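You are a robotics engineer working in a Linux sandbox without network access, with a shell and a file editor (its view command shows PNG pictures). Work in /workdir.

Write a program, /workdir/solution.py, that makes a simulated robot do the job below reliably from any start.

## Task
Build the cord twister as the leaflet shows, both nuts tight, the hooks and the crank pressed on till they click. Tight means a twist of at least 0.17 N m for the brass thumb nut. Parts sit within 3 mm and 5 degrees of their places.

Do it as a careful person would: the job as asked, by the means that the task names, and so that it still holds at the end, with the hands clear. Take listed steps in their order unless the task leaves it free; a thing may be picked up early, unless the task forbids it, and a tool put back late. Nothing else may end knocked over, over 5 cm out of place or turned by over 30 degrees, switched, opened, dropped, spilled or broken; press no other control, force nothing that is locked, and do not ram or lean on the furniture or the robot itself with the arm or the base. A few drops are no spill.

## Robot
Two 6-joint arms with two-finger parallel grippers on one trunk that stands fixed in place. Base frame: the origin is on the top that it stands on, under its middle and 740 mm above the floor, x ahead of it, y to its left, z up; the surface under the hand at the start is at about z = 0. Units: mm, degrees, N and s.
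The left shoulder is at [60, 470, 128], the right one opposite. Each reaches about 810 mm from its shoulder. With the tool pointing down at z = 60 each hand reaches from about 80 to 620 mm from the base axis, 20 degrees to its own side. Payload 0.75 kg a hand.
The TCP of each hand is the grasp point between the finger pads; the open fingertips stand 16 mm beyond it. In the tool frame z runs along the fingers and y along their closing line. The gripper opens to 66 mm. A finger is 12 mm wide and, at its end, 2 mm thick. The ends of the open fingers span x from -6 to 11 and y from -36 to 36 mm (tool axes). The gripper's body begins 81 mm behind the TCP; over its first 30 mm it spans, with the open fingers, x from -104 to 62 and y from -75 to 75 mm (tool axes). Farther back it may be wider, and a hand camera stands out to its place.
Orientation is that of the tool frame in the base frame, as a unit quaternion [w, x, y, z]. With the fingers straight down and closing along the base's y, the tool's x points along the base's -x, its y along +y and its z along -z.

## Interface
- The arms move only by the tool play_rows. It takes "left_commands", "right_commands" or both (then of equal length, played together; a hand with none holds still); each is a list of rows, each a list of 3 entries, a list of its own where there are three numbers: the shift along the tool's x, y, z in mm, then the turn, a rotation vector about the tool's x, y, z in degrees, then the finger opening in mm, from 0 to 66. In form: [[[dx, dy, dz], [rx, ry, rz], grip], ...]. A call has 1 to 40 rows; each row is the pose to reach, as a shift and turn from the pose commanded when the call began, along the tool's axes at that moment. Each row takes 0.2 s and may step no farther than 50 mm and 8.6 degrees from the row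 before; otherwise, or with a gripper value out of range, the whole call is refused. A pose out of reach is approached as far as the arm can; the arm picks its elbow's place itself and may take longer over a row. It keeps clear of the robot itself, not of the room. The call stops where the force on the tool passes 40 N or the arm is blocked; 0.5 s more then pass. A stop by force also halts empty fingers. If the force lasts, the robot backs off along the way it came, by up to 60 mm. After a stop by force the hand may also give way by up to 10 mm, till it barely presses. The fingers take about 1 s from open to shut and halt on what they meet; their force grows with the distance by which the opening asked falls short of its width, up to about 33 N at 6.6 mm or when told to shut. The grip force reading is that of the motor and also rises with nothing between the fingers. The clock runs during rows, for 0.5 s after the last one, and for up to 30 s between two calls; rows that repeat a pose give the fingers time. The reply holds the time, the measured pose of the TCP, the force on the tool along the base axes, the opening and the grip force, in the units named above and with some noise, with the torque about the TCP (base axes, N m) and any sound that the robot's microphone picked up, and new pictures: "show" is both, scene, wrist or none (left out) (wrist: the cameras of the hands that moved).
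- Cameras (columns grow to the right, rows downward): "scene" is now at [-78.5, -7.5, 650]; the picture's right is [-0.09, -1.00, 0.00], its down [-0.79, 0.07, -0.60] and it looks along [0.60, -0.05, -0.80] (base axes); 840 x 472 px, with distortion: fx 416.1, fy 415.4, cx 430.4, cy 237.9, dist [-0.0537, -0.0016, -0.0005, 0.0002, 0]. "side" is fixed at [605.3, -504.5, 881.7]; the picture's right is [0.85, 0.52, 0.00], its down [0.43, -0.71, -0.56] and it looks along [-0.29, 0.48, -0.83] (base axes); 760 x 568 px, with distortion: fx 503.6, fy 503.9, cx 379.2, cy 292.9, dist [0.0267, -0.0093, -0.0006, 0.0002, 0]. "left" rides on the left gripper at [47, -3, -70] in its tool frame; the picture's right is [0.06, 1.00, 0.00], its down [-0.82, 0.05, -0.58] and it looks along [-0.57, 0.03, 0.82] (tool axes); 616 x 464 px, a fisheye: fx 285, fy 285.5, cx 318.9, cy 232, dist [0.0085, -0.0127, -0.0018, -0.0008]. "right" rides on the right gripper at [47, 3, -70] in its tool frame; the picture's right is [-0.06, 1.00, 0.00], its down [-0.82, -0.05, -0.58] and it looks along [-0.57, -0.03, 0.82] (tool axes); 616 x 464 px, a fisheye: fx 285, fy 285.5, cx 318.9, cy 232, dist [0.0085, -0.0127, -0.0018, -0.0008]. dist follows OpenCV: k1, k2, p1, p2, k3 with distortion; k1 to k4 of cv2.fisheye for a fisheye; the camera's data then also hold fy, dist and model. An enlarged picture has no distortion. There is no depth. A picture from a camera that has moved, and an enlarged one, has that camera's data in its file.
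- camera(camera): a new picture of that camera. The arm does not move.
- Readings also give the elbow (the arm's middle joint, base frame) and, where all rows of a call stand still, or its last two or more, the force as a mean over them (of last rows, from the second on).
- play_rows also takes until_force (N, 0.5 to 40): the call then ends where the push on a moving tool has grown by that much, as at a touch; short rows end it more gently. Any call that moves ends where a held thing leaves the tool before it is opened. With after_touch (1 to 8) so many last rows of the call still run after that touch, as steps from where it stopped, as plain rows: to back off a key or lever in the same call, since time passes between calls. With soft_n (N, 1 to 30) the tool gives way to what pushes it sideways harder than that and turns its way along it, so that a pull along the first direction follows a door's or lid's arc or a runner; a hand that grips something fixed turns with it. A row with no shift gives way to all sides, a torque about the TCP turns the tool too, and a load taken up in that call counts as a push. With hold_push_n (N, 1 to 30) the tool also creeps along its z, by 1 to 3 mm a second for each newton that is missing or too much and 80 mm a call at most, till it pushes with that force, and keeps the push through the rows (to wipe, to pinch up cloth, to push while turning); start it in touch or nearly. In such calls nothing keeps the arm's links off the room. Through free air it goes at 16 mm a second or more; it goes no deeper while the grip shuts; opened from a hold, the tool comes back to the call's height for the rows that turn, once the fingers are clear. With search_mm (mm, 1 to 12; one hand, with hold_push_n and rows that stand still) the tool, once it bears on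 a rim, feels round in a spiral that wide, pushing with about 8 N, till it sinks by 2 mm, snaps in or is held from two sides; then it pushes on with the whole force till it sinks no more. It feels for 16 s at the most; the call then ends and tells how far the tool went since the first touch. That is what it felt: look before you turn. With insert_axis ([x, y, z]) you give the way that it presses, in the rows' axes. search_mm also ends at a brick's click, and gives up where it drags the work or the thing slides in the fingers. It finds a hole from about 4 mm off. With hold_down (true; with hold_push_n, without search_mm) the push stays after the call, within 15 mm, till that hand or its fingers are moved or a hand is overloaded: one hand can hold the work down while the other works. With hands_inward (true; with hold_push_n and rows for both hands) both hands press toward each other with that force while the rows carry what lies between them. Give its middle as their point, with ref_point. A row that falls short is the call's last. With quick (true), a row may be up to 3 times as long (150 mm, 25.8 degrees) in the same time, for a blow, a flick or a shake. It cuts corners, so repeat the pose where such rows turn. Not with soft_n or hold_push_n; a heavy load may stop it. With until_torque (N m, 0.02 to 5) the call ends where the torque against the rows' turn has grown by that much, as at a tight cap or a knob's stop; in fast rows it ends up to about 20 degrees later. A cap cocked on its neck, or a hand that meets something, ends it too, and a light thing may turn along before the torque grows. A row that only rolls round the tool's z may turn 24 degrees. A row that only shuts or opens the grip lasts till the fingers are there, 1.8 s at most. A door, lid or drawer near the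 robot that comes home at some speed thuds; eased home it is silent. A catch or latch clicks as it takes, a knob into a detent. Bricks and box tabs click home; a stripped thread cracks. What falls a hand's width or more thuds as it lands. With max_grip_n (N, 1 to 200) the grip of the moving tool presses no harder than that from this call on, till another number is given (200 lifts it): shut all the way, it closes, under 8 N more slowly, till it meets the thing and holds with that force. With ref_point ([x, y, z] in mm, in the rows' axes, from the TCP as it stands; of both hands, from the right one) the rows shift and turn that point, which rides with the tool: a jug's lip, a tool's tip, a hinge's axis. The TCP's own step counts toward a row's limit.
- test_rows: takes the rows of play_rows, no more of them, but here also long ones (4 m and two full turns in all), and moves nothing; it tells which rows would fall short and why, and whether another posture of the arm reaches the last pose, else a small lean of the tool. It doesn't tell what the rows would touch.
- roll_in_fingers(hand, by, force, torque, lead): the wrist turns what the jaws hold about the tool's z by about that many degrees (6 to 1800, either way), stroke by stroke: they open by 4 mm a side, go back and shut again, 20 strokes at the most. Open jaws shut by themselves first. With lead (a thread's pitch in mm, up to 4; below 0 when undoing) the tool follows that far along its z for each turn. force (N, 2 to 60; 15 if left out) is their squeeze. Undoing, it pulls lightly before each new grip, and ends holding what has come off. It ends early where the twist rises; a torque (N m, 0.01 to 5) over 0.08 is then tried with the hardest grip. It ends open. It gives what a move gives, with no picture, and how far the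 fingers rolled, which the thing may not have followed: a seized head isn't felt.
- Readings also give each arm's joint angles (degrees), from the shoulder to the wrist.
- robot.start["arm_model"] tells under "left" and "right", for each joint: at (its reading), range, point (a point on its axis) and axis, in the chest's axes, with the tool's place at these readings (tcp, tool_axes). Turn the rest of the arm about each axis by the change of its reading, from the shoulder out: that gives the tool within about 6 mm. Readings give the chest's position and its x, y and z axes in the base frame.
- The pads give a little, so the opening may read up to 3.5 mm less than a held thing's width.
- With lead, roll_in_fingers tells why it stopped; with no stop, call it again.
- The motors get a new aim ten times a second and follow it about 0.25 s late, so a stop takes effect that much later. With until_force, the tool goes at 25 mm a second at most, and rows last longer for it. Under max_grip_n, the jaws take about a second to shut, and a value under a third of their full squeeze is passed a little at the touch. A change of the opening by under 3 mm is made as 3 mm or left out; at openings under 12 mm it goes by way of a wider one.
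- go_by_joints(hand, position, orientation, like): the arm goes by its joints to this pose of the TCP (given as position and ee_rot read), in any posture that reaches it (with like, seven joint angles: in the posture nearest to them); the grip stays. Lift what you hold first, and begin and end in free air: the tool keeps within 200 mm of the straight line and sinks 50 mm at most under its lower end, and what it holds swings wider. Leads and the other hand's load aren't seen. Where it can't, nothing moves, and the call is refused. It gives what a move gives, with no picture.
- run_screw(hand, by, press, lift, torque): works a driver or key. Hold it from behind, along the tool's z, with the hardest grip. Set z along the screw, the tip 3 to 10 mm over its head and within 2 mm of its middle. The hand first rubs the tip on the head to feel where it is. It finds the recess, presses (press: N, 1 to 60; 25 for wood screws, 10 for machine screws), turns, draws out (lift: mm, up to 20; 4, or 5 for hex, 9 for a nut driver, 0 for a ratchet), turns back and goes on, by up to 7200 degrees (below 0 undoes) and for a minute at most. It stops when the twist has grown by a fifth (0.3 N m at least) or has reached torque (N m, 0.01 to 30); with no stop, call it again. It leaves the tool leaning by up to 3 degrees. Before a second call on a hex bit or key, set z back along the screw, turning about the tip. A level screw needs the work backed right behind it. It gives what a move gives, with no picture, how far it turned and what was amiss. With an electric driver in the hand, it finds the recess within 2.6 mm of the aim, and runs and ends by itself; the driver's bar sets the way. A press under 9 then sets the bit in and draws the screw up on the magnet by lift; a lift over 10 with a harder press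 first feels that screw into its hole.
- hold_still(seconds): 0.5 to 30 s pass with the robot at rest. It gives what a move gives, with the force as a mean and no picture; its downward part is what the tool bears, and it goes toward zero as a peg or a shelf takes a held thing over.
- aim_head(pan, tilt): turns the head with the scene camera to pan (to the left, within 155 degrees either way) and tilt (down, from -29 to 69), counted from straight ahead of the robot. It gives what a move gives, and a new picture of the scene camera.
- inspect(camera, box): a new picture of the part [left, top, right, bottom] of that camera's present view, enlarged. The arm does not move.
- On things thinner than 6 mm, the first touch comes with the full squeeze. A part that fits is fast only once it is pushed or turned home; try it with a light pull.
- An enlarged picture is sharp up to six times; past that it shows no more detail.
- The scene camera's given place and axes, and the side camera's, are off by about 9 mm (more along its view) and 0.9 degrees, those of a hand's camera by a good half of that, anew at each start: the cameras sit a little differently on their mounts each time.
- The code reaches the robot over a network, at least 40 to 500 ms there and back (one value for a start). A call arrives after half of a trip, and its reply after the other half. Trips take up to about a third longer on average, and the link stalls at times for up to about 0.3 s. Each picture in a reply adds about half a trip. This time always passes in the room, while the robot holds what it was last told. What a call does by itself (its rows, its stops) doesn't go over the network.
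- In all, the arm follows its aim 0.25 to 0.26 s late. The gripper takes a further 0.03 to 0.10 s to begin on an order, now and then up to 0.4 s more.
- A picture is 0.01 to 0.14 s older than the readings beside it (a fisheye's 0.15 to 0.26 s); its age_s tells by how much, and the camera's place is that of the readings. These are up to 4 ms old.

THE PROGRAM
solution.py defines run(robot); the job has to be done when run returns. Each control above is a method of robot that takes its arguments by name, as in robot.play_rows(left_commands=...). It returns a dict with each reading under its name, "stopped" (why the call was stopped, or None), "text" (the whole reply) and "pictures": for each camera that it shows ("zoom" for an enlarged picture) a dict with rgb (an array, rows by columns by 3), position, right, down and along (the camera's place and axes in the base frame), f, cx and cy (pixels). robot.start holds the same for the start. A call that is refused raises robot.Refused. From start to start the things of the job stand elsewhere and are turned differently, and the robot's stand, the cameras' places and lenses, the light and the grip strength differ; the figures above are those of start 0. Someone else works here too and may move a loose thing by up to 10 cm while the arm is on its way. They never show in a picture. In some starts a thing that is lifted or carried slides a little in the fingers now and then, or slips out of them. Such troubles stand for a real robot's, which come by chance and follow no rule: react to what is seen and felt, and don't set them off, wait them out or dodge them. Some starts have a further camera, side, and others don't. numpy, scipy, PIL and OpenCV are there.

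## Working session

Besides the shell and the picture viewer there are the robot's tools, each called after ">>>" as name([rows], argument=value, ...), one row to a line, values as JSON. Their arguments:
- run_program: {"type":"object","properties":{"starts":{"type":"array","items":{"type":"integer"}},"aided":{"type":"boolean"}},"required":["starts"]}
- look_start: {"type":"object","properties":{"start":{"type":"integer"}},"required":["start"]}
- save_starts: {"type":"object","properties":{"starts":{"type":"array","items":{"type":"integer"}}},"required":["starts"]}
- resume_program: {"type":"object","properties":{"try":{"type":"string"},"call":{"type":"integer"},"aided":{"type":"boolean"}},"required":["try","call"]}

Start 0 reads:
time_s: 0.0
left_position: [301.9, 184.7, 283.7]
left_ee_rot: [-0.005, 0.001, 1.0, 0.007]
left_ft_force: [0.6, 0.4, 0.5]
left_ft_torque: [-0.02, -0.03, -0.03]
left_grip_width: 66.0
left_grasp_force: 0.0
left_joint angles: [49.7, 4.7, 0.0, 73.6, 0.0, 102.7, 49.6]
left_elbow: [114.2, 406.0, 422.0]
right_position: [339.1, -96.4, 213.8]
right_ee_rot: [-0.005, -0.002, 1.0, -0.007]
right_ft_force: [0.1, 0.8, -0.1]
right_ft_torque: [0.02, 0.0, -0.02]
right_grip_width: 66.0
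right_grasp_force: 0.0
right_joint angles: [53.2, 22.9, 0.0, 60.9, 0.0, 97.2, 53.0]
right_elbow: [163.0, -332.8, 381.0]
chest position: [0.0, 0.0, 127.9]
chest axes: [[1.0, 0.0004, 0.0], [-0.0004, 1.0, 0.0], [0.0, 0.0, 1.0]]
head pan, tilt: [-5.2, 52.9]
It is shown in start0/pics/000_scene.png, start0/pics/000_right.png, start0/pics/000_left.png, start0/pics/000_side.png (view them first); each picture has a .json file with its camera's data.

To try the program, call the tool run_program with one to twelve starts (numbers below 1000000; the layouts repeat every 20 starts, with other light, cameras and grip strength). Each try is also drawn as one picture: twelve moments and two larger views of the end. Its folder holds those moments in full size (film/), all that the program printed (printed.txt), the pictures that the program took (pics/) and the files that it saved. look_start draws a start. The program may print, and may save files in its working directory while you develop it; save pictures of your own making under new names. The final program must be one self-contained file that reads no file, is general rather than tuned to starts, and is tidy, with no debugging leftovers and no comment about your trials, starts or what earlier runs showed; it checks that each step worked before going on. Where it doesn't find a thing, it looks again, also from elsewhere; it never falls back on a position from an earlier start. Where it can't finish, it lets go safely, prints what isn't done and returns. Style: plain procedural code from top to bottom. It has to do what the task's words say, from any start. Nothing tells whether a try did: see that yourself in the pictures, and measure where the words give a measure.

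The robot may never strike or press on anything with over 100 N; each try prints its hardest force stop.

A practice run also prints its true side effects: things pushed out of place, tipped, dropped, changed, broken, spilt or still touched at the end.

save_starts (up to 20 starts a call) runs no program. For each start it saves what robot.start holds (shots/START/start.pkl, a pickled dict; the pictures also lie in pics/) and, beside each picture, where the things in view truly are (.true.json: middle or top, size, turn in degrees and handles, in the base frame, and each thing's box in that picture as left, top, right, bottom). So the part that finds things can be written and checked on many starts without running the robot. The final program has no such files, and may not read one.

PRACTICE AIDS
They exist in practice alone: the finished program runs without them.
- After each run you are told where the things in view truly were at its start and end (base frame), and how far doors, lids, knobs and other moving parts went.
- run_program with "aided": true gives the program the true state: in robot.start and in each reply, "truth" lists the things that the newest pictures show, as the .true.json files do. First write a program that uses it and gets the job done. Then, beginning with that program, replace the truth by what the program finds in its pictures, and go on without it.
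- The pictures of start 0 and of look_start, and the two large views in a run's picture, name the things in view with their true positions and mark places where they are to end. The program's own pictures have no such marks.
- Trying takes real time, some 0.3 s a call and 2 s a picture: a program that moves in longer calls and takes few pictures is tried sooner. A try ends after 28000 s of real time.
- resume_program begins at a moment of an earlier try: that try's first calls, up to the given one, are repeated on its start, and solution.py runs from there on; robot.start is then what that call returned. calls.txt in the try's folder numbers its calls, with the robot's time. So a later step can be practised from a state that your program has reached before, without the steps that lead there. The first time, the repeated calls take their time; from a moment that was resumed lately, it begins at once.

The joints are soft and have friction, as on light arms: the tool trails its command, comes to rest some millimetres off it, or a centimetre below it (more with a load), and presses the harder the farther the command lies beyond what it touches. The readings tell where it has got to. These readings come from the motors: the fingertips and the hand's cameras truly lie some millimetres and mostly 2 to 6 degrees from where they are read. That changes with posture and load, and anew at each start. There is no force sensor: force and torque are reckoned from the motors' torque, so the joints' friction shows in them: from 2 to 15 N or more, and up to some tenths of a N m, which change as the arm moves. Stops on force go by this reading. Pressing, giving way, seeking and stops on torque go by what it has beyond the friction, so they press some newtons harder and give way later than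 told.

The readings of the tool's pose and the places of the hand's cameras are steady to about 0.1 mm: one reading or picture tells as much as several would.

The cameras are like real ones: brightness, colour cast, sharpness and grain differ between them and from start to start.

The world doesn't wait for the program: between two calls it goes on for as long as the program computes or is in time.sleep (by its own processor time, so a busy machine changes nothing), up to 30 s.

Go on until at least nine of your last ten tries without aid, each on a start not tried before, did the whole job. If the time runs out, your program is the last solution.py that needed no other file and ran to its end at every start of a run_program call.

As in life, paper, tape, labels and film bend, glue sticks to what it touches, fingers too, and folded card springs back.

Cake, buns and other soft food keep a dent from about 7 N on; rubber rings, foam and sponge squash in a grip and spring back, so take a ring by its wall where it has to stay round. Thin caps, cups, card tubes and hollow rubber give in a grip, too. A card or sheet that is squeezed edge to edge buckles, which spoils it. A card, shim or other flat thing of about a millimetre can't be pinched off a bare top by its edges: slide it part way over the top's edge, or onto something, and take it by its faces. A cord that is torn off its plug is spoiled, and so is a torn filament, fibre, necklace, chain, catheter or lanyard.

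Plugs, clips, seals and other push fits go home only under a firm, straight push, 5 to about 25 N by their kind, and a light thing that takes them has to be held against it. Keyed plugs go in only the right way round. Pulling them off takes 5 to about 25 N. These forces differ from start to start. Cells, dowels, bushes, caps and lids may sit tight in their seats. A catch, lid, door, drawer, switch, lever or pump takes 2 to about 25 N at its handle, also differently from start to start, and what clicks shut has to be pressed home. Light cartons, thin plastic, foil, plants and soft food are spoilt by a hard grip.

```bash
cd /workdir; ls -laR . | head -60; cat start0/pics/*.json; nproc; python3 -c "import numpy, scipy, cv2, PIL; print(numpy.__version__, scipy.__version__, cv2.__version__, PIL.__version__)"; python3 --version; pip list 2>/dev/null
```

```text
.:
total 16
drwxr-xr-x  4 agent agent 4096 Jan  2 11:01 .
drwxr-xr-x 22 root  root  4096 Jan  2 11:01 ..
drwxr-xr-x  2 agent agent 4096 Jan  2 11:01 pics
drwxr-xr-x  3 agent agent 4096 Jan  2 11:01 start0

./pics:
total 8
drwxr-xr-x 2 agent agent 4096 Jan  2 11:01 .
drwxr-xr-x 4 agent agent 4096 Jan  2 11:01 ..

./start0:
total 12
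drwxr-xr-x 3 agent agent 4096 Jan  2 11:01 .
drwxr-xr-x 4 agent agent 4096 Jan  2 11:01 ..
drwxr-xr-x 2 agent agent 4096 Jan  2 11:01 pics

./start0/pics:
total 1984
drwxr-xr-x 2 agent agent   4096 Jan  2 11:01 .
drwxr-xr-x 3 agent agent   4096 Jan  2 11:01 ..
-rw-r--r-- 1 agent agent    273 Jan  1  1970 000_left.json
-rw-r--r-- 1 agent agent 414135 Jan  1  1970 000_left.png
-rw-r--r-- 1 agent agent    274 Jan  1  1970 000_right.json
-rw-r--r-- 1 agent agent 462106 Jan  1  1970 000_right.png
-rw-r--r-- 1 agent agent    274 Jan  1  1970 000_scene.json
-rw-r--r-- 1 agent agent 558402 Jan  1  1970 000_scene.png
-rw-r--r-- 1 agent agent    272 Jan  1  1970 000_side.json
-rw-r--r-- 1 agent agent 563156 Jan  1  1970 000_side.png
{"position": [256.1, 181.8, 354.3], "right": [-0.0565, 0.9983, 0.0133], "down": [0.8233, 0.0391, 0.5663], "along": [0.5649, 0.0429, -0.8241], "f": 285.0, "cx": 318.9, "cy": 232.0, "fy": 285.5, "dist": [0.0085, -0.0127, -0.0018, -0.0008], "model": "fisheye", "age_s": 0.224}{"position": [292.2, -91.8, 284.6], "right": [0.0572, 0.9982, -0.0154], "down": [0.8235, -0.0385, 0.5661], "along": [0.5646, -0.045, -0.8242], "f": 285.0, "cx": 318.9, "cy": 232.0, "fy": 285.5, "dist": [0.0085, -0.0127, -0.0018, -0.0008], "model": "fisheye", "age_s": 0.225}{"position": [-78.5, -7.5, 650.0], "right": [-0.0902, -0.9959, 0.0], "down": [-0.7944, 0.072, -0.6031], "along": [0.6007, -0.0544, -0.7977], "f": 416.1, "cx": 430.4, "cy": 237.9, "fy": 415.4, "dist": [-0.0537, -0.0016, -0.0005, 0.0002, 0], "model": "radial", "age_s": 0.039}{"position": [605.3, -504.5, 881.7], "right": [0.8548, 0.5189, 0.0], "down": [0.4307, -0.7095, -0.5578], "along": [-0.2894, 0.4768, -0.83], "f": 503.6, "cx": 379.2, "cy": 292.9, "fy": 503.9, "dist": [0.0267, -0.0093, -0.0006, 0.0002, 0], "model":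 "radial", "age_s": 0.032}2
2.3.5 1.16.1 4.12.0 12.3.0
Python 3.13.15
```

View /workdir/start0/pics/000_scene.png

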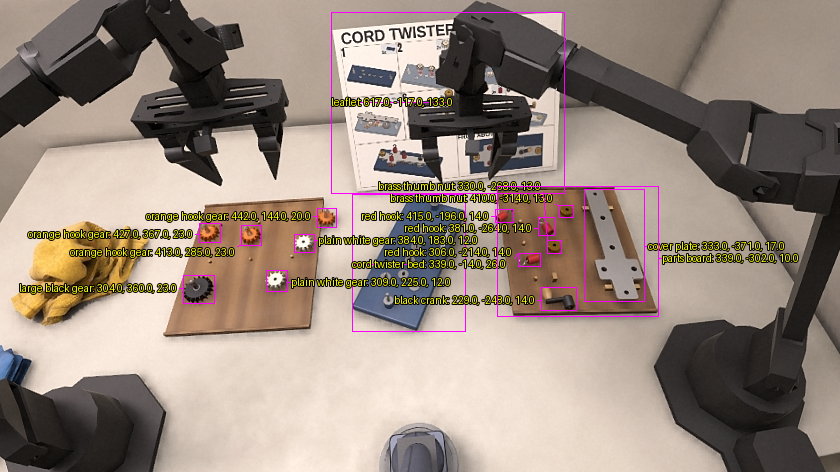

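View /workdir/start0/pics/000_right.png

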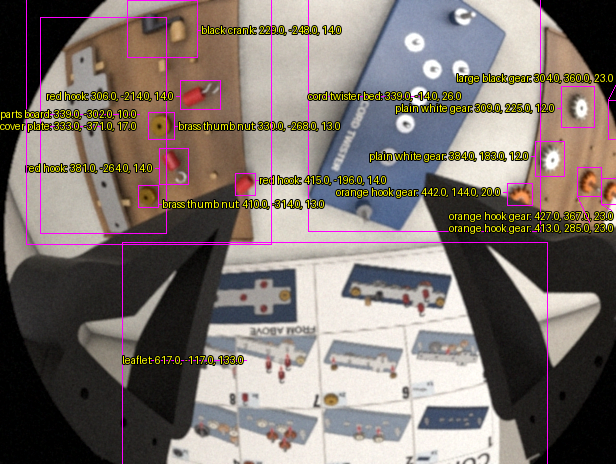

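View /workdir/start0/pics/000_left.png

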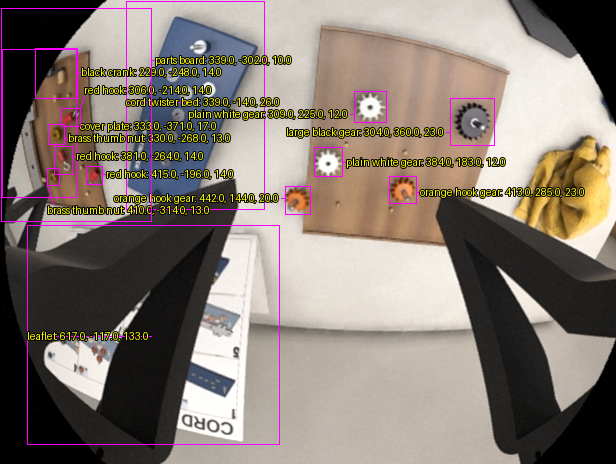

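View /workdir/start0/pics/000_side.png

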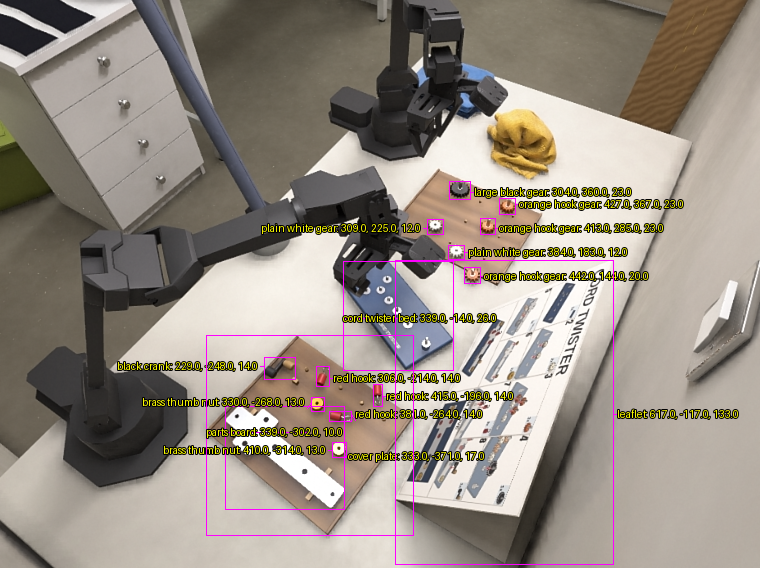

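>>> save_starts(starts=[0,1,2,3,4,5,6,7,8,9,10,11,12,13,14,15,16,17,18,19])

```text
shots/0: start.pkl, pics/000_scene.true.json, pics/000_right.true.json, pics/000_left.true.json, pics/000_side.true.json
shots/1: start.pkl, pics/000_scene.true.json, pics/000_right.true.json, pics/000_left.true.json, pics/000_side.true.json
shots/2: start.pkl, pics/000_scene.true.json, pics/000_right.true.json, pics/000_left.true.json, pics/000_side.true.json
shots/3: start.pkl, pics/000_scene.true.json, pics/000_right.true.json, pics/000_left.true.json, pics/000_side.true.json
shots/4: start.pkl, pics/000_scene.true.json, pics/000_right.true.json, pics/000_left.true.json, pics/000_side.true.json
shots/5: start.pkl, pics/000_scene.true.json, pics/000_right.true.json, pics/000_left.true.json, pics/000_side.true.json
shots/6: start.pkl, pics/000_scene.true.json, pics/000_right.true.json, pics/000_left.true.json, pics/000_side.true.json
shots/7: start.pkl, pics/000_scene.true.json, pics/000_right.true.json, pics/000_left.true.json, pics/000_side.true.json
shots/8: start.pkl, pics/000_scene.true.json, pics/000_right.true.json, pics/000_left.true.json, pics/000_side.true.json
shots/9: start.pkl, pics/000_scene.true.json, pics/000_right.true.json, pics/000_left.true.json, pics/000_side.true.json
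shots/10: start.pkl, pics/000_scene.true.json, pics/000_right.true.json, pics/000_left.true.json, pics/000_side.true.json
shots/11: start.pkl, pics/000_scene.true.json, pics/000_right.true.json, pics/000_left.true.json, pics/000_side.true.json
shots/12: start.pkl, pics/000_scene.true.json, pics/000_right.true.json, pics/000_left.true.json, pics/000_side.true.json
shots/13: start.pkl, pics/000_scene.true.json, pics/000_right.true.json, pics/000_left.true.json, pics/000_side.true.json
shots/14: start.pkl, pics/000_scene.true.json, pics/000_right.true.json, pics/000_left.true.json, pics/000_side.true.json
shots/15: start.pkl, pics/000_scene.true.json, pics/000_right.true.json, pics/000_left.true.json, pics/000_side.true.json
shots/16: start.pkl, pics/000_scene.true.json, pics/000_right.true.json, pics/000_left.true.json, pics/000_side.true.json
shots/17: start.pkl, pics/000_scene.true.json, pics/000_right.true.json, pics/000_left.true.json, pics/000_side.true.json
shots/18: start.pkl, pics/000_scene.true.json, pics/000_right.true.json, pics/000_left.true.json, pics/000_side.true.json
shots/19: start.pkl, pics/000_scene.true.json, pics/000_right.true.json, pics/000_left.true.json, pics/000_side.true.json
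```

```bash
cd /workdir; ls shots/0 shots/0/pics; cat shots/0/pics/000_scene.true.json; echo; python3 -c "
import pickle
d=pickle.load(open('shots/0/start.pkl','rb'))
for k,v in d.items():
    if k=='pictures':
        for c,p in v.items():
            print(c,{a:(b if a!='rgb' else b.shape) for a,b in p.items()})
    else: print(k,':',v)
"
```

```text
shots/0:
pics
start.pkl

shots/0/pics:
000_left.json
000_left.png
000_left.true.json
000_right.json
000_right.png
000_right.true.json
000_scene.json
000_scene.png
000_scene.true.json
000_side.json
000_side.png
000_side.true.json
{"time_s": 0.0, "things": [{"name": "cord twister bed", "centre": [339.0, -14.0, 26.0], "size": [260.0, 116.0, 52.0], "yaw": -25.0, "tilt": 0, "foot_top_z": [0.0, 52.0], "box": [352, 194, 465, 331]}, {"name": "plain white gear", "centre": [384.0, 183.0, 12.0], "size": [34.0, 34.0, 12.0], "yaw": -176.0, "tilt": 0, "foot_top_z": [6.0, 18.0], "box": [294, 234, 314, 252]}, {"name": "plain white gear", "centre": [309.0, 225.0, 12.0], "size": [34.0, 34.0, 12.0], "yaw": 8.0, "tilt": 0, "foot_top_z": [6.0, 18.0], "box": [266, 270, 287, 291]}, {"name": "orange hook gear", "centre": [427.0, 367.0, 23.0], "size": [34.0, 34.0, 34.0], "yaw": -110.0, "tilt": 0, "foot_top_z": [6.0, 40.0], "box": [199, 223, 220, 242]}, {"name": "orange hook gear", "centre": [442.0, 144.0, 20.0], "size": [34.0, 34.0, 34.0], "yaw": -16.0, "tilt": 14, "foot_top_z": [-1.0, 42.0], "box": [317, 208, 336, 227]}, {"name": "orange hook gear", "centre": [413.0, 285.0, 23.0], "size": [34.0, 34.0, 34.0], "yaw": -134.0, "tilt": 0, "foot_top_z": [6.0, 40.0], "box": [241, 225, 261, 245]}, {"name": "large black gear", "centre": [304.0, 360.0, 23.0], "size": [49.0, 49.0, 34.0], "yaw": 26.0, "tilt": 0, "foot_top_z": [6.0, 40.0], "box": [183, 275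, 214, 303]}, {"name": "cover plate", "centre": [333.0, -371.0, 17.0], "size": [244.0, 76.0, 6.0], "yaw": -5.0, "tilt": 0, "foot_top_z": [14.0, 20.0], "box": [584, 189, 644, 301]}, {"name": "brass thumb nut", "centre": [410.0, -314.0, 13.0], "size": [24.0, 24.0, 14.0], "yaw": 80.0, "tilt": 0, "foot_top_z": [6.0, 20.0], "box": [559, 205, 573, 217]}, {"name": "brass thumb nut", "centre": [330.0, -268.0, 13.0], "size": [24.0, 24.0, 14.0], "yaw": -156.0, "tilt": 0, "foot_top_z": [6.0, 20.0], "box": [547, 240, 561, 253]}, {"name": "red hook", "centre": [306.0, -214.0, 14.0], "size": [16.0, 16.0, 40.0], "yaw": -167.0, "tilt": 90, "foot_top_z": [3.0, 25.0], "box": [518, 253, 540, 266]}, {"name": "red hook", "centre": [415.0, -196.0, 14.0], "size": [16.0, 16.0, 40.0], "yaw": 34.0, "tilt": 90, "foot_top_z": [2.0, 25.0], "box": [495, 209, 513, 222]}, {"name": "red hook", "centre": [381.0, -264.0, 14.0], "size": [16.0, 16.0, 40.0], "yaw": 108.0, "tilt": 90, "foot_top_z": [3.0, 25.0], "box": [538, 217, 554, 235]}, {"name": "black crank", "centre": [229.0, -248.0, 14.0], "size": [46.0, 18.0, 40.0], "yaw": 91.0, "tilt": 89, "foot_top_z": [4.0, 25.0], "box": [541, 287, 576, 310]}, {"name": "parts board", "centre": [339.0, -302.0, 10.0], "size": [240.0, 280.0, 19.0], "yaw": -95.0, "tilt": 0, "foot_top_z": [0.0, 19.0], "box": [497, 186, 658, 316]}, {"name": "leaflet", "centre": [617.0, -117.0, 133.0], "size": [420.0, 193.0, 265.0], "yaw": -87.0, "tilt": 0, "foot_top_z": [0.0, 265.0], "box": [331, 12, 564, 193]}]}
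stopped : None
text : time_s: 0.0
left_position: [301.9, 184.7, 283.7]
left_ee_rot: [-0.005, 0.001, 1.0, 0.007]
left_ft_force: [0.6, 0.4, 0.5]
left_ft_torque: [-0.02, -0.03, -0.03]
left_grip_width: 66.0
left_grasp_force: 0.0
left_joint angles: [49.7, 4.7, 0.0, 73.6, 0.0, 102.7, 49.6]
left_elbow: [114.2, 406.0, 422.0]
right_position: [339.1, -96.4, 213.8]
right_ee_rot: [-0.005, -0.002, 1.0, -0.007]
right_ft_force: [0.1, 0.8, -0.1]
right_ft_torque: [0.02, 0.0, -0.02]
right_grip_width: 66.0
right_grasp_force: 0.0
right_joint angles: [53.2, 22.9, 0.0, 60.9, 0.0, 97.2, 53.0]
right_elbow: [163.0, -332.8, 381.0]
chest position: [0.0, 0.0, 127.9]
chest axes: [[1.0, 0.0004, 0.0], [-0.0004, 1.0, 0.0], [0.0, 0.0, 1.0]]
head pan, tilt: [-5.2, 52.9]
time_s : 0.0
left_position : [301.9, 184.7, 283.7]
left_ee_rot : [-0.005, 0.001, 1.0, 0.007]
left_ft_force : [0.6, 0.4, 0.5]
left_ft_torque : [-0.02, -0.03, -0.03]
left_grip_width : 66.0
left_grasp_force : 0.0
left_joint angles : [49.7, 4.7, 0.0, 73.6, 0.0, 102.7, 49.6]
left_elbow : [114.2, 406.0, 422.0]
right_position : [339.1, -96.4, 213.8]
right_ee_rot : [-0.005, -0.002, 1.0, -0.007]
right_ft_force : [0.1, 0.8, -0.1]
right_ft_torque : [0.02, 0.0, -0.02]
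right_grip_width : 66.0
right_grasp_force : 0.0
right_joint angles : [53.2, 22.9, 0.0, 60.9, 0.0, 97.2, 53.0]
right_elbow : [163.0, -332.8, 381.0]
chest position : [0.0, 0.0, 127.9]
chest axes : [[1.0, 0.0004, 0.0], [-0.0004, 1.0, 0.0], [0.0, 0.0, 1.0]]
head pan, tilt : [-5.2, 52.9]
scene {'position': array([-78.5,  -7.5, 650. ]), 'right': array([-0.0902, -0.9959,  0.    ]), 'down': array([-0.7944,  0.072 , -0.6031]), 'along': array([ 0.6007, -0.0544, -0.7977]), 'f': 416.1, 'cx': 430.4, 'cy': 237.9, 'fy': 415.4, 'dist': array([-0.0537, -0.0016, -0.0005,  0.0002,  0.    ]), 'model': 'radial', 'age_s': 0.039, 'rgb': (472, 840, 3)}
right {'position': array([292.2, -91.8, 284.6]), 'right': array([ 0.0572,  0.9982, -0.0154]), 'down': array([ 0.8235, -0.0385,  0.5661]), 'along': array([ 0.5646, -0.045 , -0.8242]), 'f': 285.0, 'cx': 318.9, 'cy': 232.0, 'fy': 285.5, 'dist': array([ 0.0085, -0.0127, -0.0018, -0.0008]), 'model': 'fisheye', 'age_s': 0.225, 'rgb': (464, 616, 3)}
left {'position': array([256.1, 181.8, 354.3]), 'right': array([-0.0565,  0.9983,  0.0133]), 'down': array([0.8233, 0.0391, 0.5663]), 'along': array([ 0.5649,  0.0429, -0.8241]), 'f': 285.0, 'cx': 318.9, 'cy': 232.0, 'fy': 285.5, 'dist': array([ 0.0085, -0.0127, -0.0018, -0.0008]), 'model': 'fisheye', 'age_s': 0.224, 'rgb': (464, 616, 3)}
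side {'position': array([ 605.3, -504.5,  881.7]), 'right': array([0.8548, 0.5189, 0.    ]), 'down': array([ 0.4307, -0.7095, -0.5578]), 'along': array([-0.2894,  0.4768, -0.83  ]), 'f': 503.6, 'cx': 379.2, 'cy': 292.9, 'fy': 503.9, 'dist': array([ 0.0267, -0.0093, -0.0006,  0.0002,  0.    ]), 'model': 'radial', 'age_s': 0.032, 'rgb': (568, 760, 3)}
arm_model : {'left': {'at': [49.75, 4.67, 0.0, 73.56, -0.04, 102.73, 49.55], 'range': [[-175.0, 175.0], [-104.0, 70.0], [0.0, 0.0], [2.0, 178.0], [-175.0, 175.0], [-105.0, 126.0], [-175.0, 175.0]], 'point': [[60.0, 470.0, -48.0], [60.0, 470.0, 0.0], [60.0, 470.0, 0.0], [114.1, 406.0, 294.2], [240.7, 256.6, 335.0], [303.9, 181.9, 355.3], [302.8, 183.3, 250.6]], 'axis': [[0.0, 0.0, -1.0], [0.7632, 0.6462, 0.0], [0.0, 0.0, 0.0], [0.7632, 0.6462, 0.0], [-0.6326, 0.7472, -0.2039], [0.7631, 0.6463, 0.0007], [0.0104, -0.0134, 0.9999]], 'slides': [False, False, False, False, False, False, False], 'tcp': [301.9, 184.6, 155.6], 'tool_axes': [[-1.0, 0.0024, 0.0096], [0.0025, 0.9999, 0.0134], [-0.0096, 0.0134, -0.9999]]}, 'right': {'at': [53.23, 22.88, 0.0, 60.92, 0.0, 97.2, 53.02], 'range': [[-175.0, 175.0], [-104.0, 70.0], [0.0, 0.0], [2.0, 178.0], [-175.0, 175.0], [-105.0, 126.0], [-175.0, 175.0]], 'point': [[60.0, -470.0, -48.0], [60.0, -470.0, 0.0], [60.0, -470.0, 0.0], [162.7, -332.6, 253.3], [281.7, -173.3, 274.8], [341.2, -93.7, 285.6], [340.1, -95.1, 180.9]], 'axis': [[0.0, 0.0, 1.0], [-0.8011, 0.5985, 0.0], [0.0, 0.0, 0.0], [-0.8011, 0.5985, 0.0], [0.595, 0.7964, 0.1079], [-0.8011, 0.5985, 0.0], [-0.0104, -0.014, -0.9998]], 'slides': [False, False, False, False, False, False, False], 'tcp': [339.2, -96.5, 85.9], 'tool_axes': [[-0.9999, -0.0029, 0.0097], [-0.003, 0.9999, -0.014], [-0.0096, -0.014, -0.9999]]}}
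```

```bash
cd /workdir; mkdir -p tmp; python3 -c "
import cv2,numpy as np
ims=[cv2.imread(f'shots/{i}/pics/000_scene.png') for i in range(20)]
print([i.shape for i in ims])
for k in range(0,20,6):
    s=ims[k:k+6]
    s=[cv2.resize(i,(840,472)) for i in s]
    while len(s)<6: s.append(np.zeros_like(s[0]))
    cv2.imwrite(f'tmp/m{k}.png',np.vstack([np.hstack(s[j:j+2]) for j in (0,2,4)]))
"
```

```text
[(472, 840, 3), (472, 840, 3), (472, 840, 3), (472, 840, 3), (472, 840, 3), (472, 840, 3), (472, 840, 3), (472, 840, 3), (472, 840, 3), (472, 840, 3), (472, 840, 3), (472, 840, 3), (472, 840, 3), (472, 840, 3), (472, 840, 3), (472, 840, 3), (472, 840, 3), (472, 840, 3), (472, 840, 3), (472, 840, 3)]
```

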